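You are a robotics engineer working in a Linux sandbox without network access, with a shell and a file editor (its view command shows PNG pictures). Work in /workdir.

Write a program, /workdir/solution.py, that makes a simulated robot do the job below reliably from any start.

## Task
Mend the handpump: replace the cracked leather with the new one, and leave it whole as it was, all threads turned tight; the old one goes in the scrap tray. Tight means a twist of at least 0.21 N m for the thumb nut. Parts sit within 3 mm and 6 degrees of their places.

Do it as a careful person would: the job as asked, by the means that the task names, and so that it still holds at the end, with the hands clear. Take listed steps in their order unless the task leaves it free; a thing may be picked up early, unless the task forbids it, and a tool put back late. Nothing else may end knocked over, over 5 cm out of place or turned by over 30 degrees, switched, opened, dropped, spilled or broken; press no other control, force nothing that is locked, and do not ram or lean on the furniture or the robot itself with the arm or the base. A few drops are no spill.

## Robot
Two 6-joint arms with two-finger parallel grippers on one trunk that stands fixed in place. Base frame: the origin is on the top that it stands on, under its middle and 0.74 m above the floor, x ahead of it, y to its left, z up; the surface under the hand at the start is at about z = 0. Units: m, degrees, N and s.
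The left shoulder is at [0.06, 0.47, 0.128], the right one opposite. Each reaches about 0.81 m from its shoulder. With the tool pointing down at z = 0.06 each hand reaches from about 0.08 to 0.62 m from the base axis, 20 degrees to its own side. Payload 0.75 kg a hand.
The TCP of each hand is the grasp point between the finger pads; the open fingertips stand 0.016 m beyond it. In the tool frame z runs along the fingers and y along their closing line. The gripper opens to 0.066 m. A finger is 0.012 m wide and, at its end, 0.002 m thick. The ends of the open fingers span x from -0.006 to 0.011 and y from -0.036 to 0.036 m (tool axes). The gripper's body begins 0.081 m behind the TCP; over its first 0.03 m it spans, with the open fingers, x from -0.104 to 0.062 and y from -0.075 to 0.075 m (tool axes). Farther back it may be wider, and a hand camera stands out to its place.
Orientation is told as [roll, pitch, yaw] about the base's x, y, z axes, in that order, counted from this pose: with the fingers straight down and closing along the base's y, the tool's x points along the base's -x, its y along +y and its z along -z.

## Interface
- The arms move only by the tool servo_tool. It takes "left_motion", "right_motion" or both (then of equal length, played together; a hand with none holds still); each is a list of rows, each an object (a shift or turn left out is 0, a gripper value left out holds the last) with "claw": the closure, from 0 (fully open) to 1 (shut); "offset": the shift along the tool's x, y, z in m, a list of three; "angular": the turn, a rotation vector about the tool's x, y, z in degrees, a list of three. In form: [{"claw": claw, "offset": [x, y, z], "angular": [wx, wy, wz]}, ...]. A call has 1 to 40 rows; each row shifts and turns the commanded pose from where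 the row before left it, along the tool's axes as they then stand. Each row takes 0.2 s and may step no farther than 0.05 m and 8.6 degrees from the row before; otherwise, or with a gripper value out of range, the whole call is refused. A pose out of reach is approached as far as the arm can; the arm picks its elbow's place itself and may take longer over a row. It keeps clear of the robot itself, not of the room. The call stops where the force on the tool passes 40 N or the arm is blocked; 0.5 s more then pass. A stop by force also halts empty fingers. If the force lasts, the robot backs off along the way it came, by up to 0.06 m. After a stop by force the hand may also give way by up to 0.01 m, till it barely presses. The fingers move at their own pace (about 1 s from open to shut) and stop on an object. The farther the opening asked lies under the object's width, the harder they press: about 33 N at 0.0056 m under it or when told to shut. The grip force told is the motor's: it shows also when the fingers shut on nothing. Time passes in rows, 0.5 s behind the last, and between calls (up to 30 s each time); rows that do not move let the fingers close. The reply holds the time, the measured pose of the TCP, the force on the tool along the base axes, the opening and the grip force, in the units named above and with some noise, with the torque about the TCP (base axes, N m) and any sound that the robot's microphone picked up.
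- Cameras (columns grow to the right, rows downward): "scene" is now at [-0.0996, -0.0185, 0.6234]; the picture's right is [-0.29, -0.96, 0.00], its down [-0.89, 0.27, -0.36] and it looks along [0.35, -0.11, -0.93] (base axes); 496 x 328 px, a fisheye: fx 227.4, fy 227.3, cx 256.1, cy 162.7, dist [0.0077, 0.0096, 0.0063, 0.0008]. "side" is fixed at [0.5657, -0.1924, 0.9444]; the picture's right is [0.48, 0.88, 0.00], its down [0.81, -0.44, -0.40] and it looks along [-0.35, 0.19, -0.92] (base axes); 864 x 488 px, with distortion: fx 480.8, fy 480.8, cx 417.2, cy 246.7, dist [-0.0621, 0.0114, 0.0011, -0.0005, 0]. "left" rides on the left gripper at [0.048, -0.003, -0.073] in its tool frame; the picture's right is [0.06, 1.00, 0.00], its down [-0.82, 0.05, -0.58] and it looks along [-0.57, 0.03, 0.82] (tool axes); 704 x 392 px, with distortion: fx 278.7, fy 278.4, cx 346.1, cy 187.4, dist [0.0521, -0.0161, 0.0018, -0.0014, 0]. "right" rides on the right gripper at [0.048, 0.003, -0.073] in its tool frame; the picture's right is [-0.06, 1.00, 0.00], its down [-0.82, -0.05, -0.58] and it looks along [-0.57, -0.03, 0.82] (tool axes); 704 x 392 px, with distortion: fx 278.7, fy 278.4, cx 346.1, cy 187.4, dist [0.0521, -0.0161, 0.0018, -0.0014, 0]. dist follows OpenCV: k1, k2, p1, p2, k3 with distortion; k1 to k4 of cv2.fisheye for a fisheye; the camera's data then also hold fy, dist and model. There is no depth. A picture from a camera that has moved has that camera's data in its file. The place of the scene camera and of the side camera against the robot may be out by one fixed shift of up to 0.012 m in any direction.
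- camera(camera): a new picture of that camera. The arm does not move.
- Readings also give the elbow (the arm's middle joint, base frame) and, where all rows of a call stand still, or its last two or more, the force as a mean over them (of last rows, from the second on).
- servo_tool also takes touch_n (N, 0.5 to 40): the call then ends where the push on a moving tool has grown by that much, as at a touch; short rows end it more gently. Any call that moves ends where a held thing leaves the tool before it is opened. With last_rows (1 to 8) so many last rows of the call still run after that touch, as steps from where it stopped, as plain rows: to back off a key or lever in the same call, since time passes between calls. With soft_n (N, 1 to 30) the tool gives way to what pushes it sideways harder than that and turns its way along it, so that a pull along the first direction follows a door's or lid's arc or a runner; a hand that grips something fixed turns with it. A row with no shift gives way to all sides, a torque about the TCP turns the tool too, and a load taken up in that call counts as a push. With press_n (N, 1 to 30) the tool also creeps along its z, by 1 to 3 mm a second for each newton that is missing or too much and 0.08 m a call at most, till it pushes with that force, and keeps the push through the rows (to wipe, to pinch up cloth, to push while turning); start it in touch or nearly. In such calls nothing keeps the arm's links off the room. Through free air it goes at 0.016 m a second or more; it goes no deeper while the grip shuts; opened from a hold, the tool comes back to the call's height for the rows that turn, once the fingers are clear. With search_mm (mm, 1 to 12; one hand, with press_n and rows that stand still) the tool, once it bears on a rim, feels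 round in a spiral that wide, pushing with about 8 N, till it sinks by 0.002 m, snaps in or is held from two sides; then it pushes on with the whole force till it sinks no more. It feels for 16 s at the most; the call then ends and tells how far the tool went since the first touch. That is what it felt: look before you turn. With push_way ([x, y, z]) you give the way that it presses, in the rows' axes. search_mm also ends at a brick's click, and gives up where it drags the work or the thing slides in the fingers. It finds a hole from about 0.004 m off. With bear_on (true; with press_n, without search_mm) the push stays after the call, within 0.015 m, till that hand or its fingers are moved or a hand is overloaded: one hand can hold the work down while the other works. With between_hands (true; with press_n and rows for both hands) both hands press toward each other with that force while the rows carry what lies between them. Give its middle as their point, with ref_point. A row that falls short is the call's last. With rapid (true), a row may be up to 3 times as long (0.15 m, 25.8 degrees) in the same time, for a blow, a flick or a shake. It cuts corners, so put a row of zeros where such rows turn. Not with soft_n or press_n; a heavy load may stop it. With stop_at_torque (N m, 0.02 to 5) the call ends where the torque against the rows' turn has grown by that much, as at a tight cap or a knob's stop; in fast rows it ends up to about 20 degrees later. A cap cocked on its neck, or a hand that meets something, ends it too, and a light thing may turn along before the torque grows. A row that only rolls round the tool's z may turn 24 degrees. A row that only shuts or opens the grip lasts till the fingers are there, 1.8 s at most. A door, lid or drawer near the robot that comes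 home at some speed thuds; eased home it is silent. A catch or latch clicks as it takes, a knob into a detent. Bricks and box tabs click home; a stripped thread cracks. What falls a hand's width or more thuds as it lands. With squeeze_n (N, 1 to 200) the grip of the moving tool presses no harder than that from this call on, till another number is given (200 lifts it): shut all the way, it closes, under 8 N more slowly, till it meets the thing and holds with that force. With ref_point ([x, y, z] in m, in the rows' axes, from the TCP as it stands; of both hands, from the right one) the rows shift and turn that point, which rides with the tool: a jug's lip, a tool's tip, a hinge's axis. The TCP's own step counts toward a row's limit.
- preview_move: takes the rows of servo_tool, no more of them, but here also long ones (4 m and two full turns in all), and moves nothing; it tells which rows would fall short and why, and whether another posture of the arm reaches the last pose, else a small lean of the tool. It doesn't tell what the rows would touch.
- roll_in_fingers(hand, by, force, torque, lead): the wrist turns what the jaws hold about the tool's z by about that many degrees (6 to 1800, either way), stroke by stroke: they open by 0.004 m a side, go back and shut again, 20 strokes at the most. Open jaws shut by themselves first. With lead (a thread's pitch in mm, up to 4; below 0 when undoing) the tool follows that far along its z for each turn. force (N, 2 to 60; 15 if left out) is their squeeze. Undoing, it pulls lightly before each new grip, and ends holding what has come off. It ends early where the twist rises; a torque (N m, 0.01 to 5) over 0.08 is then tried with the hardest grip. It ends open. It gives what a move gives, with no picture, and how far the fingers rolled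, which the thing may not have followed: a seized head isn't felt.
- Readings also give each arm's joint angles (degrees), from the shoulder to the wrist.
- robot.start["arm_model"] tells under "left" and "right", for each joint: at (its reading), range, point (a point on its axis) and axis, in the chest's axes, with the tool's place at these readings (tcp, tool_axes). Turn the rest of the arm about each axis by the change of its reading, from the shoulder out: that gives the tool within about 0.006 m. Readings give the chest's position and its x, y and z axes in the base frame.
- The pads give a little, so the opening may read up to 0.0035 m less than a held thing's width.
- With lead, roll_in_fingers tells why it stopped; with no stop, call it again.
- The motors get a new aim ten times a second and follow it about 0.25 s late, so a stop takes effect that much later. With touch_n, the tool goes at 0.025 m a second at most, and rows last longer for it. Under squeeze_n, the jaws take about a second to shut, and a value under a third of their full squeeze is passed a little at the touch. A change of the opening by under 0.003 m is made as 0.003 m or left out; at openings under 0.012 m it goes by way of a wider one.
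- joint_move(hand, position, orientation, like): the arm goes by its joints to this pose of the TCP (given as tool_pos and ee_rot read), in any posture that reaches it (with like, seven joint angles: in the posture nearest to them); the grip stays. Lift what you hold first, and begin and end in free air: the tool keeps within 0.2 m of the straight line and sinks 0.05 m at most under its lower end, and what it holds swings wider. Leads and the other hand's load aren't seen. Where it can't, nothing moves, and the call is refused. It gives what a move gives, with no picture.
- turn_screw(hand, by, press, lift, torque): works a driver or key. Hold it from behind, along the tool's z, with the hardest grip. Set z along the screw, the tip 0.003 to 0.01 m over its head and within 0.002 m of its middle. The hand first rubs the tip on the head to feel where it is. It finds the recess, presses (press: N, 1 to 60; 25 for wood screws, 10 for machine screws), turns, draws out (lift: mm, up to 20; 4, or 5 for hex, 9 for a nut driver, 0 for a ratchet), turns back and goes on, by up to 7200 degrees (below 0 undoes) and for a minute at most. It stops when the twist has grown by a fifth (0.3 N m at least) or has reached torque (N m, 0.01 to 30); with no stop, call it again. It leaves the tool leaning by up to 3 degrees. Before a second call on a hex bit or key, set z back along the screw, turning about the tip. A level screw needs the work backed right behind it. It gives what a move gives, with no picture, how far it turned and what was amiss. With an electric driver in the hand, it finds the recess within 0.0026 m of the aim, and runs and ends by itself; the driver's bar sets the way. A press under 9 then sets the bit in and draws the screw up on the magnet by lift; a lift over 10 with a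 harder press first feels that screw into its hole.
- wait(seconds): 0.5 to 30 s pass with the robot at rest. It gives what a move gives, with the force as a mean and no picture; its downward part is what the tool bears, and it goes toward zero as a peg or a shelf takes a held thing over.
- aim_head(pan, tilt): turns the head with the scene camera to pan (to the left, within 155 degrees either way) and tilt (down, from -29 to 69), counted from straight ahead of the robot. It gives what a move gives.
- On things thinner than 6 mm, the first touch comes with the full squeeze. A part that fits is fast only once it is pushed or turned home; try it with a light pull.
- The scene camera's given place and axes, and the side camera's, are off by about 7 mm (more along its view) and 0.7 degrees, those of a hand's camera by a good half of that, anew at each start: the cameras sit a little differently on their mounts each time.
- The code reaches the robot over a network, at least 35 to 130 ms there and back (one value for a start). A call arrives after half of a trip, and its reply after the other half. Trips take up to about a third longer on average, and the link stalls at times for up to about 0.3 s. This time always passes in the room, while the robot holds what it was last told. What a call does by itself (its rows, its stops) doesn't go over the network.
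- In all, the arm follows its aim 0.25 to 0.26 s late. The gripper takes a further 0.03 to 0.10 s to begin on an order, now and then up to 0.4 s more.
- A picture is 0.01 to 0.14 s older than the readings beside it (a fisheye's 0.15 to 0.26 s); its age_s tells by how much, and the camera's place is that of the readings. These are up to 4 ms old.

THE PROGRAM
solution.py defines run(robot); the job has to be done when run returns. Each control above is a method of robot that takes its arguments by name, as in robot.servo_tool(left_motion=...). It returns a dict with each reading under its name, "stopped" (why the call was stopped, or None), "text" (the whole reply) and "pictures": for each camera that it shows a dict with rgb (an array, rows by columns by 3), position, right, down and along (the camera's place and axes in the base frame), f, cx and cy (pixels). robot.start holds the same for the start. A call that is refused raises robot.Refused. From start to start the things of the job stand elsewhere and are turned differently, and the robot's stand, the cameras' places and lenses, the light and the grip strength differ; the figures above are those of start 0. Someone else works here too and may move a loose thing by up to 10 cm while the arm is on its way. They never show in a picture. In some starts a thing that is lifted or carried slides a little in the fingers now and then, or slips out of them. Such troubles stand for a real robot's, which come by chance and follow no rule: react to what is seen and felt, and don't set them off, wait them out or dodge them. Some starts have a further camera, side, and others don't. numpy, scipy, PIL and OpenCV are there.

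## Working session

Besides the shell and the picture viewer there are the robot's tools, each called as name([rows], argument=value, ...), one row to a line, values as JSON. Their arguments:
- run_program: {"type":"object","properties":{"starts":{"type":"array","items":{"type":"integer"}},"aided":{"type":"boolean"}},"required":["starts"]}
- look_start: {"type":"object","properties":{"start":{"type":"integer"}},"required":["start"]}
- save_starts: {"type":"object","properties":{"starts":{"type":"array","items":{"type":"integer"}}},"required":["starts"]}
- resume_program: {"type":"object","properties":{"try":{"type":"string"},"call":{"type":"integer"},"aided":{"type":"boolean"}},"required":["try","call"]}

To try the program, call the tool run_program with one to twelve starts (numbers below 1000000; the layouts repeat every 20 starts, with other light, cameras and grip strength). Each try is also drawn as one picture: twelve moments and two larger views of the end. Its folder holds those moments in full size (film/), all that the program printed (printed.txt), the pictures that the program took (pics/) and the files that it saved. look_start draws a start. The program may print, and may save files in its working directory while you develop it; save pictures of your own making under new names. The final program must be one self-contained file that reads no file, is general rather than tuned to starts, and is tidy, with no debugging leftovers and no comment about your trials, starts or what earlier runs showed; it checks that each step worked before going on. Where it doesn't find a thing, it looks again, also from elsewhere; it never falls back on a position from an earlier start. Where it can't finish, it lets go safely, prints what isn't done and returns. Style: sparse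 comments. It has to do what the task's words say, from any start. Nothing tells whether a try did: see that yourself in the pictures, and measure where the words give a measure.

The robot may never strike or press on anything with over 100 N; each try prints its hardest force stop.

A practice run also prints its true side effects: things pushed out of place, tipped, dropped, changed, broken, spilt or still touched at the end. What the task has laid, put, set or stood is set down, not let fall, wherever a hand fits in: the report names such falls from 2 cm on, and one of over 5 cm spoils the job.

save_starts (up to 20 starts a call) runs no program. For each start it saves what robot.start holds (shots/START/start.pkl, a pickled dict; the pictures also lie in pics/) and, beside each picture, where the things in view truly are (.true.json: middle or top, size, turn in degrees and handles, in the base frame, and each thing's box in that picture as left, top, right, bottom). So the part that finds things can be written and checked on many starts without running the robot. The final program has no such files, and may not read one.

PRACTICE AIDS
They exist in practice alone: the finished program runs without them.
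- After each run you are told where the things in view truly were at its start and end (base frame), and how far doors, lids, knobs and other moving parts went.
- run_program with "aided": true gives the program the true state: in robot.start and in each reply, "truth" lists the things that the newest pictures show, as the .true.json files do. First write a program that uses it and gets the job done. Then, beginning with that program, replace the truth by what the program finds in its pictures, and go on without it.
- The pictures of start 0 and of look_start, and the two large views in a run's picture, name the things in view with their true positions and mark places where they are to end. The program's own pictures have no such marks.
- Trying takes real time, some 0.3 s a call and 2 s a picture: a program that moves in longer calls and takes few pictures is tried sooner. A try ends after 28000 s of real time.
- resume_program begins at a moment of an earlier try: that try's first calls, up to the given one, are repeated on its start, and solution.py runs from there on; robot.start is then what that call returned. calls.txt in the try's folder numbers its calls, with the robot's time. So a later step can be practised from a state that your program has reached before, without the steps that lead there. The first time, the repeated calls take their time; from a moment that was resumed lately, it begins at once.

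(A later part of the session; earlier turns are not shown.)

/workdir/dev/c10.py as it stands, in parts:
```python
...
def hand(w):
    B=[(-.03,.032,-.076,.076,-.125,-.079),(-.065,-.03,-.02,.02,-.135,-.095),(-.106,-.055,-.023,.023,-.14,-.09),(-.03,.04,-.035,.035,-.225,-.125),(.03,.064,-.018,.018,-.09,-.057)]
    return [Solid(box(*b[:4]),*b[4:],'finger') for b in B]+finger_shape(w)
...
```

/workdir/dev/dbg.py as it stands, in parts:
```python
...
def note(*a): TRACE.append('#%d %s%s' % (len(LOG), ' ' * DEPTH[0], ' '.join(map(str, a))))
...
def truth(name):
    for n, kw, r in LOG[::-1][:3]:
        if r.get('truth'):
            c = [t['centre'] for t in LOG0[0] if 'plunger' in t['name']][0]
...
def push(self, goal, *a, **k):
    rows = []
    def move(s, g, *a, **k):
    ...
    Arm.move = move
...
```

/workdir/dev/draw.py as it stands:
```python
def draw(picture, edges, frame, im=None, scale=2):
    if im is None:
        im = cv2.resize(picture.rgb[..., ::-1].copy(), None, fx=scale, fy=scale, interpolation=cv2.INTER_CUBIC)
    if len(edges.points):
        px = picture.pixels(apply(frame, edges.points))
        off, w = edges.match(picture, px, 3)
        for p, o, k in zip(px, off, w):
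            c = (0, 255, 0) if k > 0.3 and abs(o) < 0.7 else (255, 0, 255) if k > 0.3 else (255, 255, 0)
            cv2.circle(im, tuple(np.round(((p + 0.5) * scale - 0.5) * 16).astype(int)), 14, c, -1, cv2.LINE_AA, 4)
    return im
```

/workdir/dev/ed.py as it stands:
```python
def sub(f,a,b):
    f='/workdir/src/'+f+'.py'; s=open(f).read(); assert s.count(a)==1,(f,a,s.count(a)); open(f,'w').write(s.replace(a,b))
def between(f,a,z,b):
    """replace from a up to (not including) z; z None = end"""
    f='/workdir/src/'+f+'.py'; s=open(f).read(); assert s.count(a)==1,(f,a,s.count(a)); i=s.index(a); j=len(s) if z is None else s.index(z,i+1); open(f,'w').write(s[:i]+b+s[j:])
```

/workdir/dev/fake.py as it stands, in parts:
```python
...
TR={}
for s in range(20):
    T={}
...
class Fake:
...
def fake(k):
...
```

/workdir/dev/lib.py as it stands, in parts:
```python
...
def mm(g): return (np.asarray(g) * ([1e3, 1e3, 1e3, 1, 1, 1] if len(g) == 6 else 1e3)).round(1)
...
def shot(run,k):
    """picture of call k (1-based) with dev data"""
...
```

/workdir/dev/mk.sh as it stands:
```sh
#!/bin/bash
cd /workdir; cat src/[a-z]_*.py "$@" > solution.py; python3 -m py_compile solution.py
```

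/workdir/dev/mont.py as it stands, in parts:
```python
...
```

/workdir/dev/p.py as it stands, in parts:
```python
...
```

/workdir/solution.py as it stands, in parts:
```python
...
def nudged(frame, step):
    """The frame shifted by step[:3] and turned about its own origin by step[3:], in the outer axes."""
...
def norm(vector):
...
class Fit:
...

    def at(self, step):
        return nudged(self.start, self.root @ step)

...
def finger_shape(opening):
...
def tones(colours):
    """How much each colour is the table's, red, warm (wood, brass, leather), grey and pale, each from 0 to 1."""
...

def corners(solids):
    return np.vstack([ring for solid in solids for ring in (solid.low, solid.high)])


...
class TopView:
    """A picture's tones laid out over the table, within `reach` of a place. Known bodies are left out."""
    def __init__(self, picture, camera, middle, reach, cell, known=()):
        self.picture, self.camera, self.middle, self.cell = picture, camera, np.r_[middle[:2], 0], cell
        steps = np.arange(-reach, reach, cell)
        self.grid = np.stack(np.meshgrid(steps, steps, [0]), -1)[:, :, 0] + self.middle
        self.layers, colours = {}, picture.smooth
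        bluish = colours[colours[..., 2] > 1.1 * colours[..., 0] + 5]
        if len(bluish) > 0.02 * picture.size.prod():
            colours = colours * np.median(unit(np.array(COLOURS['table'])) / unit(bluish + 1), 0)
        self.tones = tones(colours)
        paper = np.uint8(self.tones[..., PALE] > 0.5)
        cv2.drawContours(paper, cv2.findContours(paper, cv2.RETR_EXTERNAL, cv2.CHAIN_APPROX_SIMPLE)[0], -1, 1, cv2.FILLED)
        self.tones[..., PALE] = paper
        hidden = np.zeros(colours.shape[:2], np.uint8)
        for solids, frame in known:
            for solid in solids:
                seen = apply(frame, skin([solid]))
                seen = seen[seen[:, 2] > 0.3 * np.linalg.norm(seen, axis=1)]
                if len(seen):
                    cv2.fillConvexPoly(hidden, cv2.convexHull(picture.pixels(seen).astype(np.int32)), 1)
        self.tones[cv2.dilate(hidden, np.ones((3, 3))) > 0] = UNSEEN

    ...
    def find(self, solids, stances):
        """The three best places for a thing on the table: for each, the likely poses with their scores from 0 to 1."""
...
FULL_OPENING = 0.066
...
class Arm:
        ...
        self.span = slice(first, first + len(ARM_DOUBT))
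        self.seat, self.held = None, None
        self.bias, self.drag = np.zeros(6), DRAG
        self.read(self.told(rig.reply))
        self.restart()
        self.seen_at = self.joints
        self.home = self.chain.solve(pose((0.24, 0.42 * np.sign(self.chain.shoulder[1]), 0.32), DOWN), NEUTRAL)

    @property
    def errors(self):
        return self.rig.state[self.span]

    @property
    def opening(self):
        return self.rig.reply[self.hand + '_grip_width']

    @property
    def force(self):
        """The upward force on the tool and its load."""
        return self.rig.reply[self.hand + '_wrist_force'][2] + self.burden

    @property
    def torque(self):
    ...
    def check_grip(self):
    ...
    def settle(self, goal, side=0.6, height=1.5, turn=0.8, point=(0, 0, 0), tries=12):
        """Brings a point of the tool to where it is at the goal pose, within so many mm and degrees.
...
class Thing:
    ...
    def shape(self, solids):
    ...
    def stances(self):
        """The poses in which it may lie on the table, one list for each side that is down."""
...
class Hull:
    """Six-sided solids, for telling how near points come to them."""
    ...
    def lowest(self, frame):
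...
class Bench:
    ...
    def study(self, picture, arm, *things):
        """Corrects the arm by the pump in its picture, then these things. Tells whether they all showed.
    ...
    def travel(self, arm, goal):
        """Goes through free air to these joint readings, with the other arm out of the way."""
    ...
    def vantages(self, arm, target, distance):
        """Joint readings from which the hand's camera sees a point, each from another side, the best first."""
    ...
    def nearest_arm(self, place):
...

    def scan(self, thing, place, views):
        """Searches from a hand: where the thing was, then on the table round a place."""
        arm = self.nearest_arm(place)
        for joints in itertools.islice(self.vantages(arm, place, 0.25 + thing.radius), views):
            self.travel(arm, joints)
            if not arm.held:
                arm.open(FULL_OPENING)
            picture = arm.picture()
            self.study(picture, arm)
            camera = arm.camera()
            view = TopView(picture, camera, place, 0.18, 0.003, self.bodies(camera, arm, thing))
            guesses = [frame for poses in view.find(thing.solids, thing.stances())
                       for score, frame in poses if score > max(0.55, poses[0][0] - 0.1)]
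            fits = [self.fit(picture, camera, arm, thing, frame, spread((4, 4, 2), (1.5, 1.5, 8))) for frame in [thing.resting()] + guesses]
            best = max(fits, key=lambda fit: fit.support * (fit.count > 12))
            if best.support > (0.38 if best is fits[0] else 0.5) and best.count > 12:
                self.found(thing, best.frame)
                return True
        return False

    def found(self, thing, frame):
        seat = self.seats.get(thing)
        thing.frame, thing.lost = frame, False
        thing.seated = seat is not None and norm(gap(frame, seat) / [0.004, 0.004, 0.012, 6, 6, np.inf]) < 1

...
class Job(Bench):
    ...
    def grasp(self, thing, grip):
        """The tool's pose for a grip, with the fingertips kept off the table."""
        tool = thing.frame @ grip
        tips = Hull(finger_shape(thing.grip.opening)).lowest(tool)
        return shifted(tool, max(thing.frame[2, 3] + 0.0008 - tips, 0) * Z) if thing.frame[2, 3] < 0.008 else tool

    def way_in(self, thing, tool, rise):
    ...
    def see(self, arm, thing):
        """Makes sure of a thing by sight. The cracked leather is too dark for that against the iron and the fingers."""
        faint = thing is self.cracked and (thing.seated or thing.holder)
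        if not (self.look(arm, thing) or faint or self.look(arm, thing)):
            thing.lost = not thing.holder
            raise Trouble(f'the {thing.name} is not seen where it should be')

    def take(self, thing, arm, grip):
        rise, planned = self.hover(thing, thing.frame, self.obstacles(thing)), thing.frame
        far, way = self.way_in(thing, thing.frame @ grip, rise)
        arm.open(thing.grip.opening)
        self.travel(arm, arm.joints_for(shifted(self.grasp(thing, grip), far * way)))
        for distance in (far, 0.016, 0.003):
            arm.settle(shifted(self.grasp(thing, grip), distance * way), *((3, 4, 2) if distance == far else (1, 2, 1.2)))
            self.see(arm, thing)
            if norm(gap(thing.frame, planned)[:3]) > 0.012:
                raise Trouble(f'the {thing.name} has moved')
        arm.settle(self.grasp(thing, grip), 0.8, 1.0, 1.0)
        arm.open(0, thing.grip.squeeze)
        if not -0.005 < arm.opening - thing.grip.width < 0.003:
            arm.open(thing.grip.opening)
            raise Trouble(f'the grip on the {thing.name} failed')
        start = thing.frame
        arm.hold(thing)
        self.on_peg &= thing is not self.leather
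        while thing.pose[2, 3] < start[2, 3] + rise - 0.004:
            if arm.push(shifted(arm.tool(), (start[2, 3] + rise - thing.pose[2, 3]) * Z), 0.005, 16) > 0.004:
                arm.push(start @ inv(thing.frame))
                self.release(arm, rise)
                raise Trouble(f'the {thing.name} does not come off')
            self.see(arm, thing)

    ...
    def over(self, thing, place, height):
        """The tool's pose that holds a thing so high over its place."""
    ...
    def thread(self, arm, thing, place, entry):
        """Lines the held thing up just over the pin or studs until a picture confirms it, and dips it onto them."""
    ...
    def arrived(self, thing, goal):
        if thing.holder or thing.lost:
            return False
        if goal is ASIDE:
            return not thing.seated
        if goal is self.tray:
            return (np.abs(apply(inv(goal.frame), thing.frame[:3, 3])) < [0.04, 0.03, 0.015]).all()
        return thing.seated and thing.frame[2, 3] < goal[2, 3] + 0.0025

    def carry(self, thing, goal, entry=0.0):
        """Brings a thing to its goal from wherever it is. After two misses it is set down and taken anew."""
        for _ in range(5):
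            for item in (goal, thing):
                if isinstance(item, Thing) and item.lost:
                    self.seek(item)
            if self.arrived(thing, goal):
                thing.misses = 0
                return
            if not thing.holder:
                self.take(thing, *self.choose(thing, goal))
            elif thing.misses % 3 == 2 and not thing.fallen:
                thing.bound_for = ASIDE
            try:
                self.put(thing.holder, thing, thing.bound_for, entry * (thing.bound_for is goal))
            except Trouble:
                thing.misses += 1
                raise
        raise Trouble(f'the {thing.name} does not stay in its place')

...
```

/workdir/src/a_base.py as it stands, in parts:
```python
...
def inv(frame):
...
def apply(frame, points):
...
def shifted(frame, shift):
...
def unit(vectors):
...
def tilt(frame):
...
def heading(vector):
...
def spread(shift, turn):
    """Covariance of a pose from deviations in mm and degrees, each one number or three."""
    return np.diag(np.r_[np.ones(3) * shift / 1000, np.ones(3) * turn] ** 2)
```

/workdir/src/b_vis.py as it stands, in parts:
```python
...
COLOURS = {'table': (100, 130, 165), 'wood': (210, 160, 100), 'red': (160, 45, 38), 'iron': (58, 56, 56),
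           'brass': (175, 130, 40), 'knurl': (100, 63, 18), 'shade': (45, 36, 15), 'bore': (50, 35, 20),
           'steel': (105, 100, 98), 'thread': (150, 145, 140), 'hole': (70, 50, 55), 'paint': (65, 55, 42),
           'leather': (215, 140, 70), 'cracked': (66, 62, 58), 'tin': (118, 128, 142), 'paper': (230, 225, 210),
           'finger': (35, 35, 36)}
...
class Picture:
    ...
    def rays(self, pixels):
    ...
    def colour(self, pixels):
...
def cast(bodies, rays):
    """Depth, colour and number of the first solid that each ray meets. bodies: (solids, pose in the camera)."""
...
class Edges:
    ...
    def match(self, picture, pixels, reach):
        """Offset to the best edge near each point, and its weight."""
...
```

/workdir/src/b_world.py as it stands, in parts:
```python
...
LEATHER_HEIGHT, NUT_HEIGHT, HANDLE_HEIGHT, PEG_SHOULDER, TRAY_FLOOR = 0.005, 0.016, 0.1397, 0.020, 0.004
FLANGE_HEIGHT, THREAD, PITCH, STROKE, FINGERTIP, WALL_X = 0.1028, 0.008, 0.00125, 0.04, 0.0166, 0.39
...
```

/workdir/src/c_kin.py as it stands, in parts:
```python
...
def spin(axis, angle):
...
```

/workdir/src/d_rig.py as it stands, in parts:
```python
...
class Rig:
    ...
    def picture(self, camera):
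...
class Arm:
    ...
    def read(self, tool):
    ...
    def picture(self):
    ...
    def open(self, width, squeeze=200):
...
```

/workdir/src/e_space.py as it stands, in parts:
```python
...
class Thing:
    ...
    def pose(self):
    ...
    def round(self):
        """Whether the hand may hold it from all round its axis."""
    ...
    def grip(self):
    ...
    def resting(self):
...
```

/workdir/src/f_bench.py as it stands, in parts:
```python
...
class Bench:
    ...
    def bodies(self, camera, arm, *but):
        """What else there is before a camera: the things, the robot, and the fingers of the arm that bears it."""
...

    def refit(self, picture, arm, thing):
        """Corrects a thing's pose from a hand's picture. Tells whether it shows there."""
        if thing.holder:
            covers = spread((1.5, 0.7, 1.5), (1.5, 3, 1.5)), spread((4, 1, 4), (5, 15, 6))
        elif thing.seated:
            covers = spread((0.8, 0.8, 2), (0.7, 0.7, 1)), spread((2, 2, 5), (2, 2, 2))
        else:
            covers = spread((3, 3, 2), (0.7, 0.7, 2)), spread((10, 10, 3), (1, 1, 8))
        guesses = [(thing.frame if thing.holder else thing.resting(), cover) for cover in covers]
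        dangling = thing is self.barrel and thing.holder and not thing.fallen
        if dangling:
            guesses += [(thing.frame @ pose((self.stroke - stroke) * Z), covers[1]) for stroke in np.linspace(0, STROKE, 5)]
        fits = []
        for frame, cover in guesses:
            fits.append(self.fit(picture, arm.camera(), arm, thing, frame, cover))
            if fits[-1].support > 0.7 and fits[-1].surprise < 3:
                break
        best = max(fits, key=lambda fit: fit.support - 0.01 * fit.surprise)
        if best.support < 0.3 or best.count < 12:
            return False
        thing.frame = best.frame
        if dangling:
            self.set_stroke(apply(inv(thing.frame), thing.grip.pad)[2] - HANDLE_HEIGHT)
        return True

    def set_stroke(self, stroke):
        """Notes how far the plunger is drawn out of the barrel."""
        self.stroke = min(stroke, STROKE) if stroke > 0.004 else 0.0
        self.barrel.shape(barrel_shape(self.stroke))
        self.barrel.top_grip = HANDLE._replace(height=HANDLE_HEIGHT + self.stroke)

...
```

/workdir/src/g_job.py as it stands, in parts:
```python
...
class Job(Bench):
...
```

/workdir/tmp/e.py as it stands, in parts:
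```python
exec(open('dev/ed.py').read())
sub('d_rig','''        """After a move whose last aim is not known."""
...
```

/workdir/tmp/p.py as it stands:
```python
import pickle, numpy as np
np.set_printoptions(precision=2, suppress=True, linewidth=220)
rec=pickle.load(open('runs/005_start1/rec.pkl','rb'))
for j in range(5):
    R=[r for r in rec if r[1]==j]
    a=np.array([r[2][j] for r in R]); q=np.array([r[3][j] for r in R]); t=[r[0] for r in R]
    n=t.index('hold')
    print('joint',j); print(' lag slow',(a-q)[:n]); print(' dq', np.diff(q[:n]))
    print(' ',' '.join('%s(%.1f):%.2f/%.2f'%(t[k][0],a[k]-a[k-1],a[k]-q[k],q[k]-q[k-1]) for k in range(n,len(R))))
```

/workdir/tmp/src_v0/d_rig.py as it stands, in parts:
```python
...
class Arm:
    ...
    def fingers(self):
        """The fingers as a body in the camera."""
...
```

View /workdir/tmp/a.png

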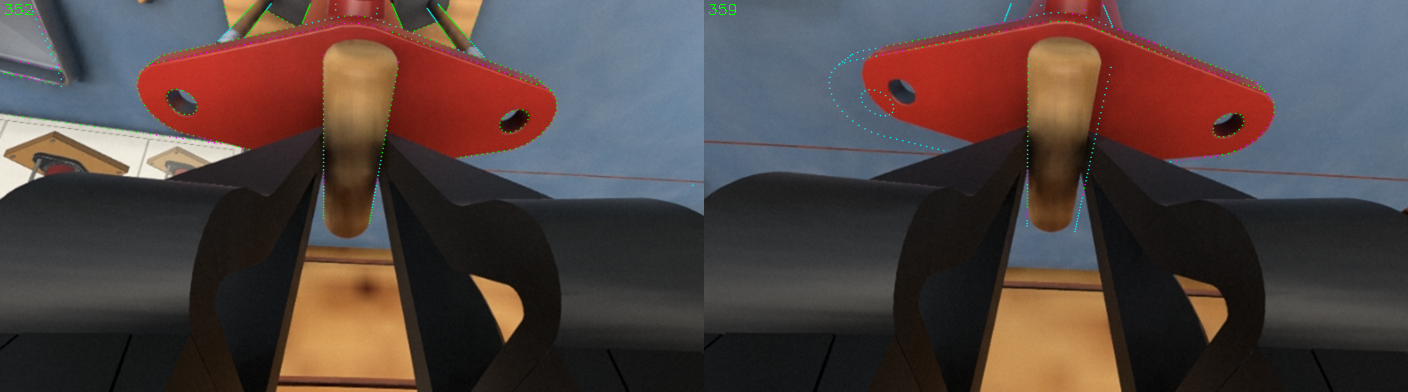

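```bash
cd /workdir; python3 - <<'E'
exec(open('dev/ed.py').read())
sub('a_base','''    return np.diag(np.r_[np.ones(3) * shift / 1000, np.ones(3) * turn] ** 2)
''','''    return np.diag(np.r_[np.ones(3) * shift / 1000, np.ones(3) * turn] ** 2)


def hinged(cover, lever):
    """The covariance of a pose that turns about another point, from which its origin lies at `lever`."""
    slope = np.eye(6)
    slope[:3, 3:] = np.radians(np.cross(np.eye(3), lever)).T
    return slope @ cover @ slope.T
''')
between('f_bench','    def refit(','    def set_stroke','''    def guesses(self, thing):
        """Where a thing may be by now, ever farther off: poses with their covariances, and the support that ends the search."""
        if not thing.holder:
            covers = ((spread((0.8, 0.8, 2), (0.7, 0.7, 1)), spread((2, 2, 5), (2, 2, 2))) if thing.seated else
                      (spread((3, 3, 2), (0.7, 0.7, 2)), spread((10, 10, 3), (1, 1, 8))))
            return [(thing.resting(), cover, 0.7) for cover in covers]
        pad, slid = np.array(thing.grip.pad), spread((4, 1, 4), (5, 12, 6))
        guesses = [(thing.frame, spread((1.5, 0.7, 1.5), (1.5, 3, 1.5)), 0.7), (thing.frame, slid, 0.7)]
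        if thing is not self.barrel:
            guesses += [(pose(pad, spin('y', angle)) @ shifted(thing.frame, -pad), slid, 0.42) for angle in (-25, 25, -50, 50, -75, 75)]
        elif not thing.fallen:
            guesses += [(thing.frame @ pose((self.stroke - stroke) * Z), slid, 0.55) for stroke in np.linspace(0, STROKE, 5)]
        return [(frame, hinged(cover, frame[:3, 3] - pad), enough) for frame, cover, enough in guesses]

    def refit(self, picture, arm, thing):
        """Corrects a thing's pose from a hand's picture. Tells whether it shows there."""
        fits = []
        for frame, cover, enough in self.guesses(thing):
            if any(fit.support > enough and fit.surprise < 3 and fit.count > 25 for fit in fits[:2]):
                break
            fits.append(self.fit(picture, arm.camera(), arm, thing, frame, cover))
        best = max(fits, key=lambda fit: fit.support * (fit.count >= 12) - 0.01 * fit.surprise)
        if best.support < 0.3 or best.count < 12:
            return False
        thing.frame = best.frame
        if thing is self.barrel and thing.holder and not thing.fallen:
            self.set_stroke(apply(inv(thing.frame), thing.grip.pad)[2] - HANDLE_HEIGHT)
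        return True

''')
E
sed -n '/^def shot/,/^def /p' dev/lib.py dev/draw.py | head -20
cat > dev/rf.py <<'E'
# rf.py RUN PREV K...: refit the held thing in picture K, starting from its in-hand pose at picture PREV
exec(open('/workdir/dev/fake.py').read())
class FA:
    def __init__(s,dev): s.d=dev; s.opening=dev['opening']; s.held=None; s.hand=dev['hand']
    def camera(s): return s.d['cam']
    def mount(s): return s.d['mount']
    def tool(s): return s.d['cam']@inv(s.d['mount'])
def state(run,k,prev=None):
    pic,dev=shot(run,k); j=Job(Fake(int(run.split('start')[1])%20)); B=inv(dev['base']); j.rig.state[:3]=*B[:2,3],heading(B[:,0])
    a=FA(dev); pd=shot(run,prev)[1] if prev else dev
    for t,(n,p,lost,seated,held) in zip(j.things,pd['things']):
        t.frame,t.lost,t.seated=p,lost,seated
        if held: t.holder=a; a.held=t; t.frame=inv(FA(pd).tool())@p
    return j,a,pic
if __name__=='__main__' and len(sys.argv)>3:
    run,prev=sys.argv[1],int(sys.argv[2])
    for k in map(int,sys.argv[3:]):
        j,a,pic=state(run,k,prev); f0=j.fit; out=[]
        def fit(*x):
            f=f0(*x); out.append('%.2f/%d/%.1f'%(f.support,f.count,f.surprise)); return f
        j.fit=fit; t0=time.time(); r=j.refit(pic,a,a.held); p=a.held.pose
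        print(k,a.held.name,r,mm(p[:3,3]),'tilt %.1f'%tilt(p),'stroke',j.stroke,' '.join(out),'%.1fs'%(time.time()-t0))
E
python3 dev/rf.py 028_start110 352 352 357 359 366 387; python3 dev/rf.py 028_start113 562 562 579 595 599; python3 dev/rf.py 027_start6 101 2>&1 | tail -1;  python3 dev/rf.py 027_start6 116 116 125 129 134 141 156
```

```text
def shot(run,k):
    """picture of call k (1-based) with dev data"""
    d=glob.glob(f'/workdir/runs/{run}*/')[0]
    if d not in _L: _L[d]=pickle.load(open(d+'log.pkl','rb'))
    L=_L[d]; r=L[k-1][2]; cam,p=list(r['pictures'].items())[0]
    n=sum(1 for x in L[:k] if x[0]=='camera')
    f=sorted(x for x in glob.glob(d+'pics/*.png') if not os.path.basename(x).startswith('000'))
    f.sort(key=lambda x:int(os.path.basename(x).split('_')[0]))
    return Picture({**p,'rgb':cv2.imread(f[n-1])[...,::-1]}),r.get('dev')
_L={}
def draw(picture, edges, frame, im=None, scale=2):
352 barrel True [ 3.9 -1.5 91.1] tilt 0.6 stroke 0.0 0.78/222/0.0 0.3s
357 barrel True [ 63.1 261.   27.2] tilt 6.5 stroke 0.0 0.68/227/3.7 0.68/227/1.2 0.5s
359 barrel True [ 66.3 259.4   4. ] tilt 6.0 stroke 0.0 0.69/231/3.8 0.69/232/1.2 0.5s
366 barrel True [ 69.4 260.1  28.5] tilt 5.5 stroke 0.0 0.67/228/4.0 0.68/229/1.2 0.6s
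387 barrel True [ 68.4 258.6   4.9] tilt 5.0 stroke 0.0 0.73/236/4.1 0.73/236/1.2 0.6s
562 new leather True [ 0.1  1.9 67.7] tilt 0.7 stroke 0.0 0.87/88/0.0 0.1s
579 new leather True [-6.9  8.5 82.2] tilt 18.2 stroke 0.0 0.03/5/0.2 0.33/21/3.2 0.11/11/1.5 0.30/22/2.9 0.18/16/1.5 0.16/46/1.1 0.28/23/3.2 0.18/51/1.9 1.4s
595 new leather True [-122.6 -188.9   31.9] tilt 37.1 stroke 0.0 0.13/10/0.7 0.13/10/0.6 0.08/7/1.2 0.62/25/2.8 0.10/10/2.2 0.61/58/1.2 0.26/21/3.2 0.59/24/1.6 1.5s
599 new leather True [-124.4 -189.    28.3] tilt 37.3 stroke 0.0 0.13/11/0.8 0.23/24/4.1 0.05/4/0.6 0.60/24/2.8 0.01/4/0.5 0.60/58/1.2 0.26/23/3.1 0.03/31/2.0 1.5s
116 barrel True [-220.6 -204.1   43.2] tilt 3.9 stroke 0.0 0.39/67/0.4 0.44/78/1.8 0.44/78/1.8 0.31/50/1.1 0.26/46/0.9 0.26/45/1.1 0.24/41/1.4 2.2s
125 barrel True [ 1.  -1.9 81. ] tilt 0.8 stroke 0.005401036020529437 0.41/69/0.5 0.42/74/1.9 0.42/74/1.9 0.34/55/1.1 0.29/49/0.9 0.27/45/1.1 0.27/44/1.3 2.1s
129 barrel True [ 3.5 -5.5 90.2] tilt 3.3 stroke 0.0 0.40/69/0.6 0.43/76/2.0 0.43/76/2.0 0.34/56/1.0 0.29/49/1.0 0.27/46/1.1 0.27/43/1.3 2.2s
134 barrel True [ 0.1 -5.2 69.1] tilt 2.8 stroke 0.0 0.41/68/0.5 0.43/75/1.9 0.43/75/1.9 0.36/57/1.1 0.29/47/0.9 0.28/45/1.1 0.28/43/1.3 2.2s
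141 barrel True [-2.1  3.2 58.9] tilt 0.5 stroke 0.005407541114402281 0.43/69/0.6 0.43/75/1.9 0.43/75/1.9 0.37/59/1.3 0.31/47/0.7 0.29/44/1.0 0.28/43/1.4 2.1s
156 barrel True [ 3.6  1.9 59.5] tilt 2.5 stroke 0.0 0.41/70/0.6 0.48/85/2.5 0.48/85/2.5 0.37/58/1.0 0.30/48/0.8 0.28/44/1.1 0.29/44/1.3 2.2s
```

```bash
cd /workdir; cat > tmp/q6.py <<'E'
import re,glob,pickle,collections,numpy as np
R=collections.defaultdict(list); S=collections.defaultdict(list)
for d in sorted(glob.glob('/workdir/runs/028*/')+glob.glob('/workdir/runs/022*/')+glob.glob('/workdir/runs/018*/')):
    L=pickle.load(open(d+'log.pkl','rb')); best={}
    for l in open(d+'trace.txt'):
        m=re.match(r'#(\d+) +fit (.*?) s(\d\.\d+) n(\d+)',l)
        if m and int(m[4])>=12: k=(int(m[1]),m[2]); best[k]=max(best.get(k,0),float(m[3]))
    last={}
    for (n,name),s in sorted(best.items()):
        dev=L[n-1][2].get('dev')
        if not dev: continue
        held=[t[4] for t in dev['things'] if t[0]==name]
        if not held: continue
        key=name.split()[-1] if 'leather' not in name else name
        if held[0] and name in last: R[key,last[name][1]].append((round(s/last[name][0],2),d[-4:-1],n)); S[key].append(s)
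        if s>.3: last[name]=s,held[0]
for k,v in sorted(R.items()): print(k,len(v),sorted(v)[:5])
for k,v in S.items(): print(k,np.percentile(v,[2,10,50,90]).round(2))
E
python3 tmp/q6.py; D=1 python3 dev/p.py 028_start113 2 1 579:150:0:550:300 595:150:0:550:300
```

```text
('barrel', False) 37 [(0.83, '115', 560), (0.83, 'rt3', 566), (0.84, 'rt5', 586), (0.85, '119', 618), (0.86, '114', 585)]
('barrel', True) 118 [(0.42, '110', 357), (0.84, 'rt2', 612), (0.84, 't10', 326), (0.84, 't12', 312), (0.84, 't13', 330)]
('cracked leather', False) 19 [(0.67, '114', 412), (0.87, '115', 397), (0.88, 'rt2', 395), (0.89, 'rt5', 410), (0.91, 'rt3', 395)]
('cracked leather', True) 57 [(0.56, 'rt2', 402), (0.71, 'rt4', 387), (0.74, '113', 468), (0.76, '118', 453), (0.76, 'rt0', 500)]
('new leather', False) 19 [(0.74, '114', 464), (0.79, '117', 470), (0.82, 'rt2', 474), (0.84, 'rt6', 576), (0.87, 'rt4', 427)]
('new leather', True) 144 [(0.26, '113', 600), (0.26, '113', 608), (0.28, '113', 599), (0.31, '113', 603), (0.31, '113', 604)]
('nut', False) 76 [(0.71, '114', 276), (0.72, '110', 747), (0.73, '119', 711), (0.73, 'rt0', 900), (0.74, 'rt3', 267)]
('nut', True) 280 [(0.63, 'rt5', 779), (0.67, 'rt2', 811), (0.7, '118', 706), (0.76, '117', 815), (0.76, 'rt4', 643)]
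('weight', False) 37 [(0.65, '119', 556), (0.7, 't13', 369), (0.71, '118', 555), (0.71, 't12', 351), (0.72, '110', 594)]
('weight', True) 147 [(0.54, 'rt6', 681), (0.68, '114', 534), (0.75, '115', 513), (0.78, 'rt6', 480), (0.78, 't10', 369)]
nut [0.44 0.5  0.64 0.74]
barrel [0.34 0.59 0.66 0.77]
weight [0.42 0.52 0.62 0.71]
cracked leather [0.37 0.44 0.59 0.72]
new leather [0.12 0.27 0.81 0.92]
```

View /workdir/tmp/a.png

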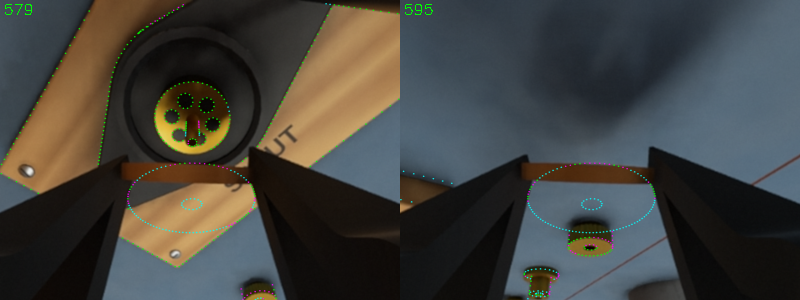

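```bash
cd /workdir; for s in 110 112 114 115 116 117 118 119; do grep "fit cracked" runs/028_start$s/trace.txt | awk '{if($1!=p && p!="") printf "%s ", b; if($1!=p) b=""; if($5>b) b=$5 $6; p=$1} END{print ""}' | cut -c1-70; done; cat > tmp/q7.py <<'E'
exec(open('/workdir/dev/rf.py').read().split("if __name__")[0])
for run in sys.argv[1:]:
    L=log(run); ks=[k+1 for k,(n,kw,r) in enumerate(L) if 'dev' in r]; acc=collections.defaultdict(list)
    for k in ks[2::9]:
        j,a,pic=state(run,k); cam=a.camera()
        px=np.stack(np.meshgrid(np.arange(4,pic.size[0]-4,6),np.arange(4,pic.size[1]-4,6)),-1).astype(float)
        d,col,which=cast(j.bodies(cam,a),pic.rays(px.reshape(-1,2)))
        c=pic.smooth; b=c[c[...,2]>1.1*c[...,0]+5]; g=np.median(unit(np.array(COLOURS['table']))/unit(b+1),0) if len(b)>.02*pic.size.prod() else 1
        obs=pic.colour(px).reshape(-1,3)*g+3; obs/=obs.sum(1,keepdims=True)
        for n,v in COLOURS.items():
            m=(col==v).all(1)
            if m.sum()>6: acc[n].append(np.median(obs[m],0))
    print(run[-3:],' '.join('%s%s'%(n[:4],(100*np.median(acc[n],0))[[0,2]].round().astype(int)) for n in ('table','wood','red','iron','brass','knurl','shade','leather','cracked','tin','finger') if acc[n]))
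print({n[:4]:tuple((100*np.array(v)/sum(v))[[0,2]].round().astype(int).tolist()) for n,v in COLOURS.items()})
E
python3 tmp/q7.py 028_start11{0,2,4,5,6,7,8,9}
```

```text
s0.72n27 s0.44n18 s0.42n12 s0.54n45 s0.44n62 s0.37n60 s0.35n58 s0.44n5
s0.88n44 s0.61n46 s0.53n43 s0.66n47 s0.53n63 s0.54n65 s0.53n63 s0.82n7
s0.46n27 s0.78n37 s0.73n40 s0.49n47 s0.68n75 s0.68n75 s0.73n80 s0.78n6
s0.79n35 s0.84n46 s0.82n48 s0.71n65 s0.66n66 s0.56n60 s0.63n71 s0.84n7
s0.75n44 s0.73n30 s0.54n21 s0.60n49 s0.48n63 s0.44n59 s0.46n53 s0.70n6
s0.81n41 s0.69n32 s0.56n23 s0.60n54 s0.48n67 s0.44n63 s0.61n76 s0.81n8
s0.58n40 s0.65n46 s0.38n35 s0.67n56 s0.51n69 s0.40n51 s0.84n81 s0.80n7
s0.77n51 s0.78n58 s0.60n59 s0.70n55 s0.59n70 s0.47n56 s0.60n70 s0.84n8
110 tabl[26 42] wood[41 25] red[60 19] iron[32 35] bras[53 10] knur[56 14] shad[45 21] leat[47 20] crac[33 34] tin[29 38] fing[31 36]
112 tabl[26 42] wood[41 25] red[53 23] iron[32 35] bras[47 13] knur[45 18] shad[51 15] leat[45 21] crac[32 34] tin[30 37] fing[33 33]
114 tabl[26 42] wood[41 25] red[56 21] iron[33 34] bras[50 11] knur[47 19] shad[54 13] leat[49 18] crac[33 33] tin[30 36] fing[34 33]
115 tabl[26 41] wood[41 25] red[54 22] iron[33 34] bras[49 12] knur[49 14] leat[46 20] crac[33 34] tin[30 36] fing[33 34]
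116 tabl[25 42] wood[43 24] red[61 19] iron[32 35] bras[49 12] knur[50 16] shad[44 18] leat[47 20] crac[32 35] tin[29 38] fing[31 36]
117 tabl[26 42] wood[42 24] red[59 20] iron[33 35] bras[53  9] knur[47 18] shad[46 14] leat[48 19] crac[33 34] tin[27 40] fing[33 34]
118 tabl[26 41] wood[41 25] red[56 21] iron[33 34] bras[50 12] knur[58 14] shad[47 15] leat[46 20] crac[32 35] tin[30 37] fing[33 33]
119 tabl[26 42] wood[42 24] red[57 21] iron[33 35] bras[50 12] knur[50 16] shad[47 16] leat[46 20] crac[33 34] tin[31 36] fing[33 34]
{'tabl': (25, 42), 'wood': (45, 21), 'red': (66, 16), 'iron': (34, 33), 'bras': (51, 12), 'knur': (55, 10), 'shad': (47, 16), 'bore': (48, 19), 'stee': (35, 32), 'thre': (34, 32), 'hole': (40, 31), 'pain': (40, 26), 'leat': (51, 16), 'crac': (35, 31), 'tin': (30, 37), 'pape': (35, 32), 'fing': (33, 34)}
```

```bash
cd /workdir; python3 - <<'E'
exec(open('dev/ed.py').read())
between('f_bench','    def guesses(self, thing):','    def set_stroke','''    def guesses(self, thing):
        """Where a thing may be by now, ever farther off: poses with their covariances."""
        if thing.seated:
            return [(thing.resting(), cover) for cover in (spread((0.8, 0.8, 2), (0.7, 0.7, 1)), spread((2, 2, 5), 2))]
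        if not thing.holder:
            play = 1 if thing.foot < 0.005 or thing is self.leather else 4
            return [(thing.resting(), cover) for cover in (spread((3, 3, 2), (0.7, 0.7, 2)), spread((10, 10, 3), (play, play, 8)))]
        slid = spread((4, 1, 4), (5, 12, 6))
        guesses = [(thing.frame, spread((1.5, 0.7, 1.5), (1.5, 3, 1.5))), (thing.frame, slid)]
        if thing is self.barrel and not thing.fallen:
            guesses += [(thing.frame @ pose((self.stroke - stroke) * Z), slid) for stroke in np.linspace(0, STROKE, 5)]
        return [(frame, hinged(cover, frame[:3, 3] - thing.grip.pad)) for frame, cover in guesses]

    def refit(self, picture, arm, thing):
        """Corrects a thing's pose from a hand's picture. Tells whether it shows there."""
        best = None
        for frame, cover in self.guesses(thing):
            fit = self.fit(picture, arm.camera(), arm, thing, frame, cover)
            if best is None or fit.merit > best.merit:
                best = fit
            if best.merit > 0.62:
                break
        if best.merit < 0.28:
            return False
        thing.frame = best.frame
        if thing is self.barrel and thing.holder and not thing.fallen:
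            self.set_stroke(apply(inv(thing.frame), thing.grip.pad)[2] - HANDLE_HEIGHT)
        return True

''')
sub('b_vis','''    def at(self, step):
        return nudged(self.start''','''    @property
    def merit(self):
        """The support, less a share for lying far from the guess."""
        return (self.support - 0.035 * self.surprise) * (self.count >= 12)

    def at(self, step):
        return nudged(self.start''')
sub('e_space','''    @property
    def fallen(self):''','''    @property
    def foot(self):
        """The height of its lowest point."""
        return (self.points @ self.pose[2, :3]).min() + self.pose[2, 3]

    @property
    def fallen(self):''')
# colours
sub('b_xfind','''def corners(solids):''','''def balanced(picture):
    """A picture's colours without the cast that shows on the table."""
    colours = picture.smooth
    bluish = colours[colours[..., 2] > 1.1 * colours[..., 0] + 5]
    if len(bluish) < 0.02 * picture.size.prod():
        return colours
    return colours * np.median(unit(np.array(COLOURS['table'])) / unit(bluish + 1), 0)


def strays(picture, camera, known, solids):
    """The three likeliest points on the known bodies that are hidden by something with these solids' colours."""
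    pixels = np.stack(np.meshgrid(*(np.arange(0, size, 3) for size in picture.size)), -1)
    rays, hues = picture.rays(pixels.reshape(-1, 2)), unit(balanced(picture)[::3, ::3].reshape(-1, 3) + 3)
    depth, expected, _ = cast(known, rays)
    unlike = np.min([np.linalg.norm(hues - unit(colour), axis=1) for solid in solids for colour in solid.colours], 0)
    odd = np.zeros(len(rays), np.float32)
    for colour in np.unique(expected[np.isfinite(depth) & (depth > 0.15)], axis=0):
        here = (expected == colour).all(1) & np.isfinite(depth)
        odd[here] = np.linalg.norm(hues[here] - np.median(hues[here], 0), axis=1) > unlike[here] + 0.02
    odd = odd.reshape(pixels.shape[:2])
    score, points = ((cv2.GaussianBlur(odd, (0, 0), 3) - cv2.GaussianBlur(odd, (0, 0), 9)).ravel() * np.isfinite(depth)), []
    while len(points) < 3 and score.max() > 0.15:
        best = score.argmax()
        points.append(apply(camera, rays[best] * depth[best]))
        score[rays @ rays[best] > np.cos(0.07)] = 0
    return points


def corners(solids):''')
sub('b_xfind','''        self.layers, colours = {}, picture.smooth
        bluish = colours[colours[..., 2] > 1.1 * colours[..., 0] + 5]
        if len(bluish) > 0.02 * picture.size.prod():
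            colours = colours * np.median(unit(np.array(COLOURS['table'])) / unit(bluish + 1), 0)
        self.tones = tones(colours)
''','''        self.layers, self.tones = {}, tones(balanced(picture))
''')
sub('b_xfind','hidden = np.zeros(colours.shape[:2], np.uint8)','hidden = np.zeros_like(paper)')
between('f_bench','    def scan(self','    def found(','''    def candidates(self, picture, arm, thing, place):
        """Poses to try for a lost thing, with their covariances: under its last place, on the table, and on other things."""
        camera, last = arm.camera(), thing.resting()
        known = self.bodies(camera, arm, thing)
        for drop in np.arange(0, max(min(thing.foot, 0.08), 0) + 0.006, 0.012):
            yield shifted(last, -drop * Z), spread((3, 3, 5), (3, 3, 8))
        for poses in TopView(picture, camera, place, 0.18, 0.003, known).find(thing.solids, thing.stances()):
            yield from ((frame, spread((4, 4, 2), (1.5, 1.5, 8))) for score, frame in poses if score > max(0.55, poses[0][0] - 0.1))
        for point in strays(picture, camera, known, thing.solids) if thing.grip and thing.symmetric else []:
            sight = camera[:3, 3] - point
            for stance in (stance for side in thing.stances() for stance in side[::2]):
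                middle = apply(stance, thing.points)[:, 2].max() / 2
                yield shifted(stance, point + middle * (sight / sight[2] - Z)), spread((5, 5, 4), (8, 8, 10))

    def scan(self, thing, place, views):
        """Searches round a place from a hand."""
        arm = self.nearest_arm(place)
        for joints in itertools.islice(self.vantages(arm, place, 0.25 + thing.radius), views):
            self.travel(arm, joints)
            if not arm.held:
                arm.open(FULL_OPENING)
            picture = arm.picture()
            self.study(picture, arm)
            fits = [self.fit(picture, arm.camera(), arm, thing, *guess) for guess in self.candidates(picture, arm, thing, place)]
            best = max(fits, key=lambda fit: fit.merit)
            if best.merit > (0.36 if best is fits[0] else 0.46):
                self.found(thing, best.frame)
                return True
        return False

''')
sub('g_job','''        """The tool's pose for a grip, with the fingertips kept off the table."""
        tool = thing.frame @ grip
        tips = Hull(finger_shape(thing.grip.opening)).lowest(tool)
        return shifted(tool, max(thing.frame[2, 3] + 0.0008 - tips, 0) * Z) if thing.frame[2, 3] < 0.008 else tool
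''','''        """The tool's pose for a grip, with the fingertips kept off what the thing lies on."""
        tool = thing.frame @ grip
        if thing.seated or (thing is self.leather and self.on_peg):
            return tool
        return shifted(tool, max(thing.foot + 0.0008 - Hull(finger_shape(thing.grip.opening)).lowest(tool), 0) * Z)
''')
sub('g_job','''        self.see(arm, thing)
        arm.settle(self.over(thing, place, rise if entry else 0.012), 2)
        self.see(arm, thing)
        if entry:
            self.thread(arm, thing, place, entry)
        beyond = 0.004 if entry else 0.008
        if arm.push(self.over(thing, place, -beyond)) > beyond + (0.003 if entry else 0.008):
''','''        check = self.see if entry else self.look
        check(arm, thing)
        arm.settle(self.over(thing, place, rise if entry else 0.012 + 0.004 * thing.misses), 2)
        check(arm, thing)
        if entry:
            self.thread(arm, thing, place, entry)
        beyond, slack = (0.004, 0.003) if entry else (0.008, 0.008 + 0.002 * thing.misses)
        if arm.push(self.over(thing, place, -beyond)) > beyond + slack:
''')
sub('g_job','''        """Makes sure of a thing by sight. The cracked leather is too dark for that against the iron and the fingers."""
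        faint = thing is self.cracked and (thing.seated or thing.holder)
''','''        """Makes sure of a thing by sight. The cracked leather is too dark for that against the iron and the fingers."""
        faint = thing is self.cracked and (thing.seated or thing.holder)
''')
sub('g_job','''            return not thing.seated
''','''            return thing.foot < 0.008
''')
sub('g_job',"elif thing.misses % 3 == 2 and not thing.fallen:","elif thing.misses % 3 == 2 and thing.bound_for is goal:")
E
cat > dev/drop.py <<'E'

# ======== dev only: lets things slip
DROPPED, _RNG = collections.Counter(), np.random.default_rng(int(time.time()))
_push2 = Arm.push
def push2(self, goal, step=0.002, force=10):
    t = self.held
    if t and force == 16 and goal[2, 3] - self.tool()[2, 3] > 0.02 and DROPPED[t.name] < DROPS.get(t.name, 0):
        DROPPED[t.name] += 1
        h = min(_RNG.uniform(0.017, 0.05), goal[2, 3] - self.tool()[2, 3])
        _push2(self, shifted(self.tool(), h * Z), step, force)
        note('DROP', t.name, round(1e3 * h), mm(t.pose[:3, 3])); print('DROP', t.name, round(1e3 * h))
        self.open(self.opening + 0.008); self.open(0); self.check_grip()
    return _push2(self, goal, step, force)
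Arm.push = push2
_found = Bench.found
def found(self, thing, frame):
    _found(self, thing, frame); note('found', thing.name, mm(frame[:3, 3]), 'tilt %.0f' % np.degrees(np.arccos(np.clip(frame[2, 2], -1, 1))), 'seated' * thing.seated, truth(thing.name))
Bench.found = found
E
cat > tmp/d1.py <<'E'
DROPS = {'left thumb nut': 1, 'right thumb nut': 1, 'weight': 1, 'cracked leather': 1, 'new leather': 1, 'barrel': 1}
_steps = Job.steps
Job.steps = lambda self: _steps(self)[:8]
E
python3 dev/rf.py 028_start110 352 357 387; python3 dev/rf.py 028_start113 562 579 595; dev/mk.sh dev/dbg.py tmp/d1.py dev/drop.py; python3 -c "import ast;ast.parse(open('/workdir/solution.py').read())"
```

```text
357 barrel True [ 63.1 261.   27.2] tilt 6.5 stroke 0.0 0.68/227/3.7 0.68/227/1.2 0.6s
387 barrel True [ 68.4 258.6   4.9] tilt 5.0 stroke 0.0 0.73/236/4.1 0.73/236/1.2 0.6s
579 new leather False [-0.1  2.2 76.6] tilt 0.2 stroke 0.0 0.03/5/0.2 0.33/21/3.2 0.3s
595 new leather False [-122.7 -188.2   28.8] tilt 18.1 stroke 0.0 0.13/10/0.7 0.13/10/0.6 0.3s
```

run_program(starts=[122,125,127], aided=true)

```text
start 122: the program ran to its end; ended at 1185 s after 610 calls; force stops 0; side effects: none; picture: runs/029_start122/film.png
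truly, at the start (base frame, m): new leather middle [0.212, -0.077, 0.023], turned -121.0 degrees; pump barrel middle [0.204, 0.1, 0.09], turned -90.0 degrees; thumb nut middle [0.225, 0.164, 0.15], turned -90.0 degrees; thumb nut middle [0.225, 0.036, 0.15], turned -90.0 degrees; lift pump scrap top [0.222, -0.252, 0.004], turned -96.0 degrees; pump plunger middle [0.225, 0.1, 0.117], slid to -0.0 (shut 0.0, open 0.04); handpump leaflet middle [0.44, -0.199, 0.133], turned -104.0 degrees; peg board middle [0.212, -0.077, 0.012], turned -121.0 degrees; scrap tray middle [0.222, -0.252, 0.013], turned -96.0 degrees
truly, at the end (base frame, m): new leather middle [0.212, -0.077, 0.023], turned -121.0 degrees; valve weight middle [0.424, 0.18, 0.012], turned -82.0 degrees; pump barrel middle [0.418, 0.441, 0.06], turned -90.0 degrees; thumb nut middle [0.405, 0.282, 0.008], turned -8.0 degrees; thumb nut middle [0.304, 0.281, 0.008], turned -73.0 degrees; cracked leather middle [0.213, 0.11, 0.049], turned -92.0 degrees; lift pump scrap top [0.222, -0.252, 0.004], turned -96.0 degrees; pump plunger middle [0.44, 0.441, 0.088], slid to 0.0006 (shut 0.0, open 0.04); scrap tray middle [0.222, -0.252, 0.013], turned -96.0 degrees; handpump leaflet middle [0.44, -0.199, 0.133], turned -104.0 degrees
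truly, parts that move: pump plunger slides from 0 (shut) to 40 (open) mm: -0 at the start, -0 to 0.6 on the way, 0.6 at the end
DROP left thumb nut 18
Trying again: the left thumb nut slipped out of the fingers
DROP right thumb nut 24
Trying again: the right thumb nut slipped out of the fingers
DROP barrel 44
Trying again: the barrel slipped out of the fingers
DROP weight 35
Trying again: the weight slipped out of the fingers
DROP cracked leather 31
Trying again: the cracked leather slipped out of the fingers
Trying again: the cracked leather is not seen where it should be
Trying again: the cracked leather is not seen where it should be
Trying again: the cracked leather is not seen where it should be
Trying again: the cracked leather is not seen where it should be
Trying again: the cracked leather is not seen where it should be
Stopped: the cracked leather is not seen where it should be. Not done: lay the cracked leather in the tray; fit the new leather
calls 610 pictures 100 cpu 126

start 125: the program ran to its end; ended at 1334 s after 759 calls; force stops 0; side effects: none; picture: runs/029_start125/film.png
truly, at the start (base frame, m): new leather middle [0.229, -0.095, 0.023], turned -107.0 degrees; pump barrel middle [0.204, 0.1, 0.09], turned -90.0 degrees; thumb nut middle [0.225, 0.164, 0.15], turned -90.0 degrees; thumb nut middle [0.225, 0.036, 0.15], turned -90.0 degrees; lift pump scrap top [0.115, -0.245, 0.004], turned -96.0 degrees; pump plunger middle [0.225, 0.1, 0.117], slid to -0.0 (shut 0.0, open 0.04); handpump leaflet middle [0.455, -0.056, 0.133], turned -108.0 degrees; peg board middle [0.229, -0.095, 0.012], turned -107.0 degrees; scrap tray middle [0.115, -0.245, 0.013], turned -96.0 degrees
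truly, at the end (base frame, m): new leather middle [0.226, 0.099, 0.045], turned 0.0 degrees; valve weight middle [0.114, -0.079, 0.012], turned -39.0 degrees; pump barrel middle [0.414, 0.418, 0.06], turned -90.0 degrees; thumb nut middle [0.311, 0.282, 0.008], turned -94.0 degrees; thumb nut middle [0.414, 0.26, 0.008], turned 14.0 degrees; cracked leather middle [0.118, -0.243, 0.007], turned 31.0 degrees; lift pump scrap top [0.116, -0.24, 0.004], turned -96.0 degrees; pump plunger middle [0.436, 0.418, 0.088], slid to 0.0006 (shut 0.0, open 0.04); scrap tray middle [0.116, -0.24, 0.013], turned -96.0 degrees
truly, parts that move: pump plunger slides from 0 (shut) to 40 (open) mm: -0 at the start, -0 to 0.6 on the way, 0.6 at the end
DROP left thumb nut 35
Trying again: the left thumb nut slipped out of the fingers
Trying again: the fingers lost the left thumb nut
DROP right thumb nut 35
Trying again: the right thumb nut slipped out of the fingers
DROP barrel 41
Trying again: the barrel slipped out of the fingers
DROP weight 20
Trying again: the weight slipped out of the fingers
DROP cracked leather 32
Trying again: the cracked leather slipped out of the fingers
DROP new leather 35
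Trying again: the new leather slipped out of the fingers
The pump is mended.
calls 759 pictures 115 cpu 138

start 127: the program ran to its end; ended at 1280 s after 756 calls; force stops 0; side effects: none; picture: runs/029_start127/film.png
truly, at the start (base frame, m): new leather middle [0.197, -0.085, 0.023], turned -51.0 degrees; pump barrel middle [0.254, 0.1, 0.09], turned -90.0 degrees; thumb nut middle [0.275, 0.164, 0.15], turned -90.0 degrees; thumb nut middle [0.275, 0.036, 0.15], turned -90.0 degrees; lift pump scrap top [0.26, -0.241, 0.004], turned -69.0 degrees; pump plunger middle [0.275, 0.1, 0.117], slid to -0.0 (shut 0.0, open 0.04); peg board middle [0.197, -0.085, 0.012], turned -51.0 degrees; handpump leaflet middle [0.515, -0.185, 0.133], turned -105.0 degrees; scrap tray middle [0.26, -0.241, 0.013], turned -69.0 degrees
truly, at the end (base frame, m): new leather middle [0.275, 0.099, 0.045], turned 60.0 degrees; valve weight middle [0.103, 0.097, 0.012], turned -97.0 degrees; pump barrel middle [0.427, 0.394, 0.06], turned -90.0 degrees; thumb nut middle [0.383, 0.253, 0.008], turned -62.0 degrees; thumb nut middle [0.424, 0.171, 0.008], turned -65.0 degrees; cracked leather middle [0.259, -0.241, 0.007], turned -90.0 degrees; lift pump scrap top [0.261, -0.24, 0.004], turned -69.0 degrees; pump plunger middle [0.449, 0.394, 0.088], slid to 0.0006 (shut 0.0, open 0.04); scrap tray middle [0.261, -0.24, 0.013], turned -69.0 degrees; handpump leaflet middle [0.515, -0.185, 0.133], turned -105.0 degrees
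truly, parts that move: pump plunger slides from 0 (shut) to 40 (open) mm: -0 at the start, -0 to 0.6 on the way, 0.6 at the end
DROP left thumb nut 28
Trying again: the left thumb nut slipped out of the fingers
DROP right thumb nut 35
Trying again: the right thumb nut slipped out of the fingers
DROP barrel 22
Trying again: the barrel slipped out of the fingers
DROP weight 25
Trying again: the weight slipped out of the fingers
DROP cracked leather 22
Trying again: the cracked leather slipped out of the fingers
DROP new leather 33
Trying again: the new leather slipped out of the fingers
The pump is mended.
calls 756 pictures 109 cpu 123
```

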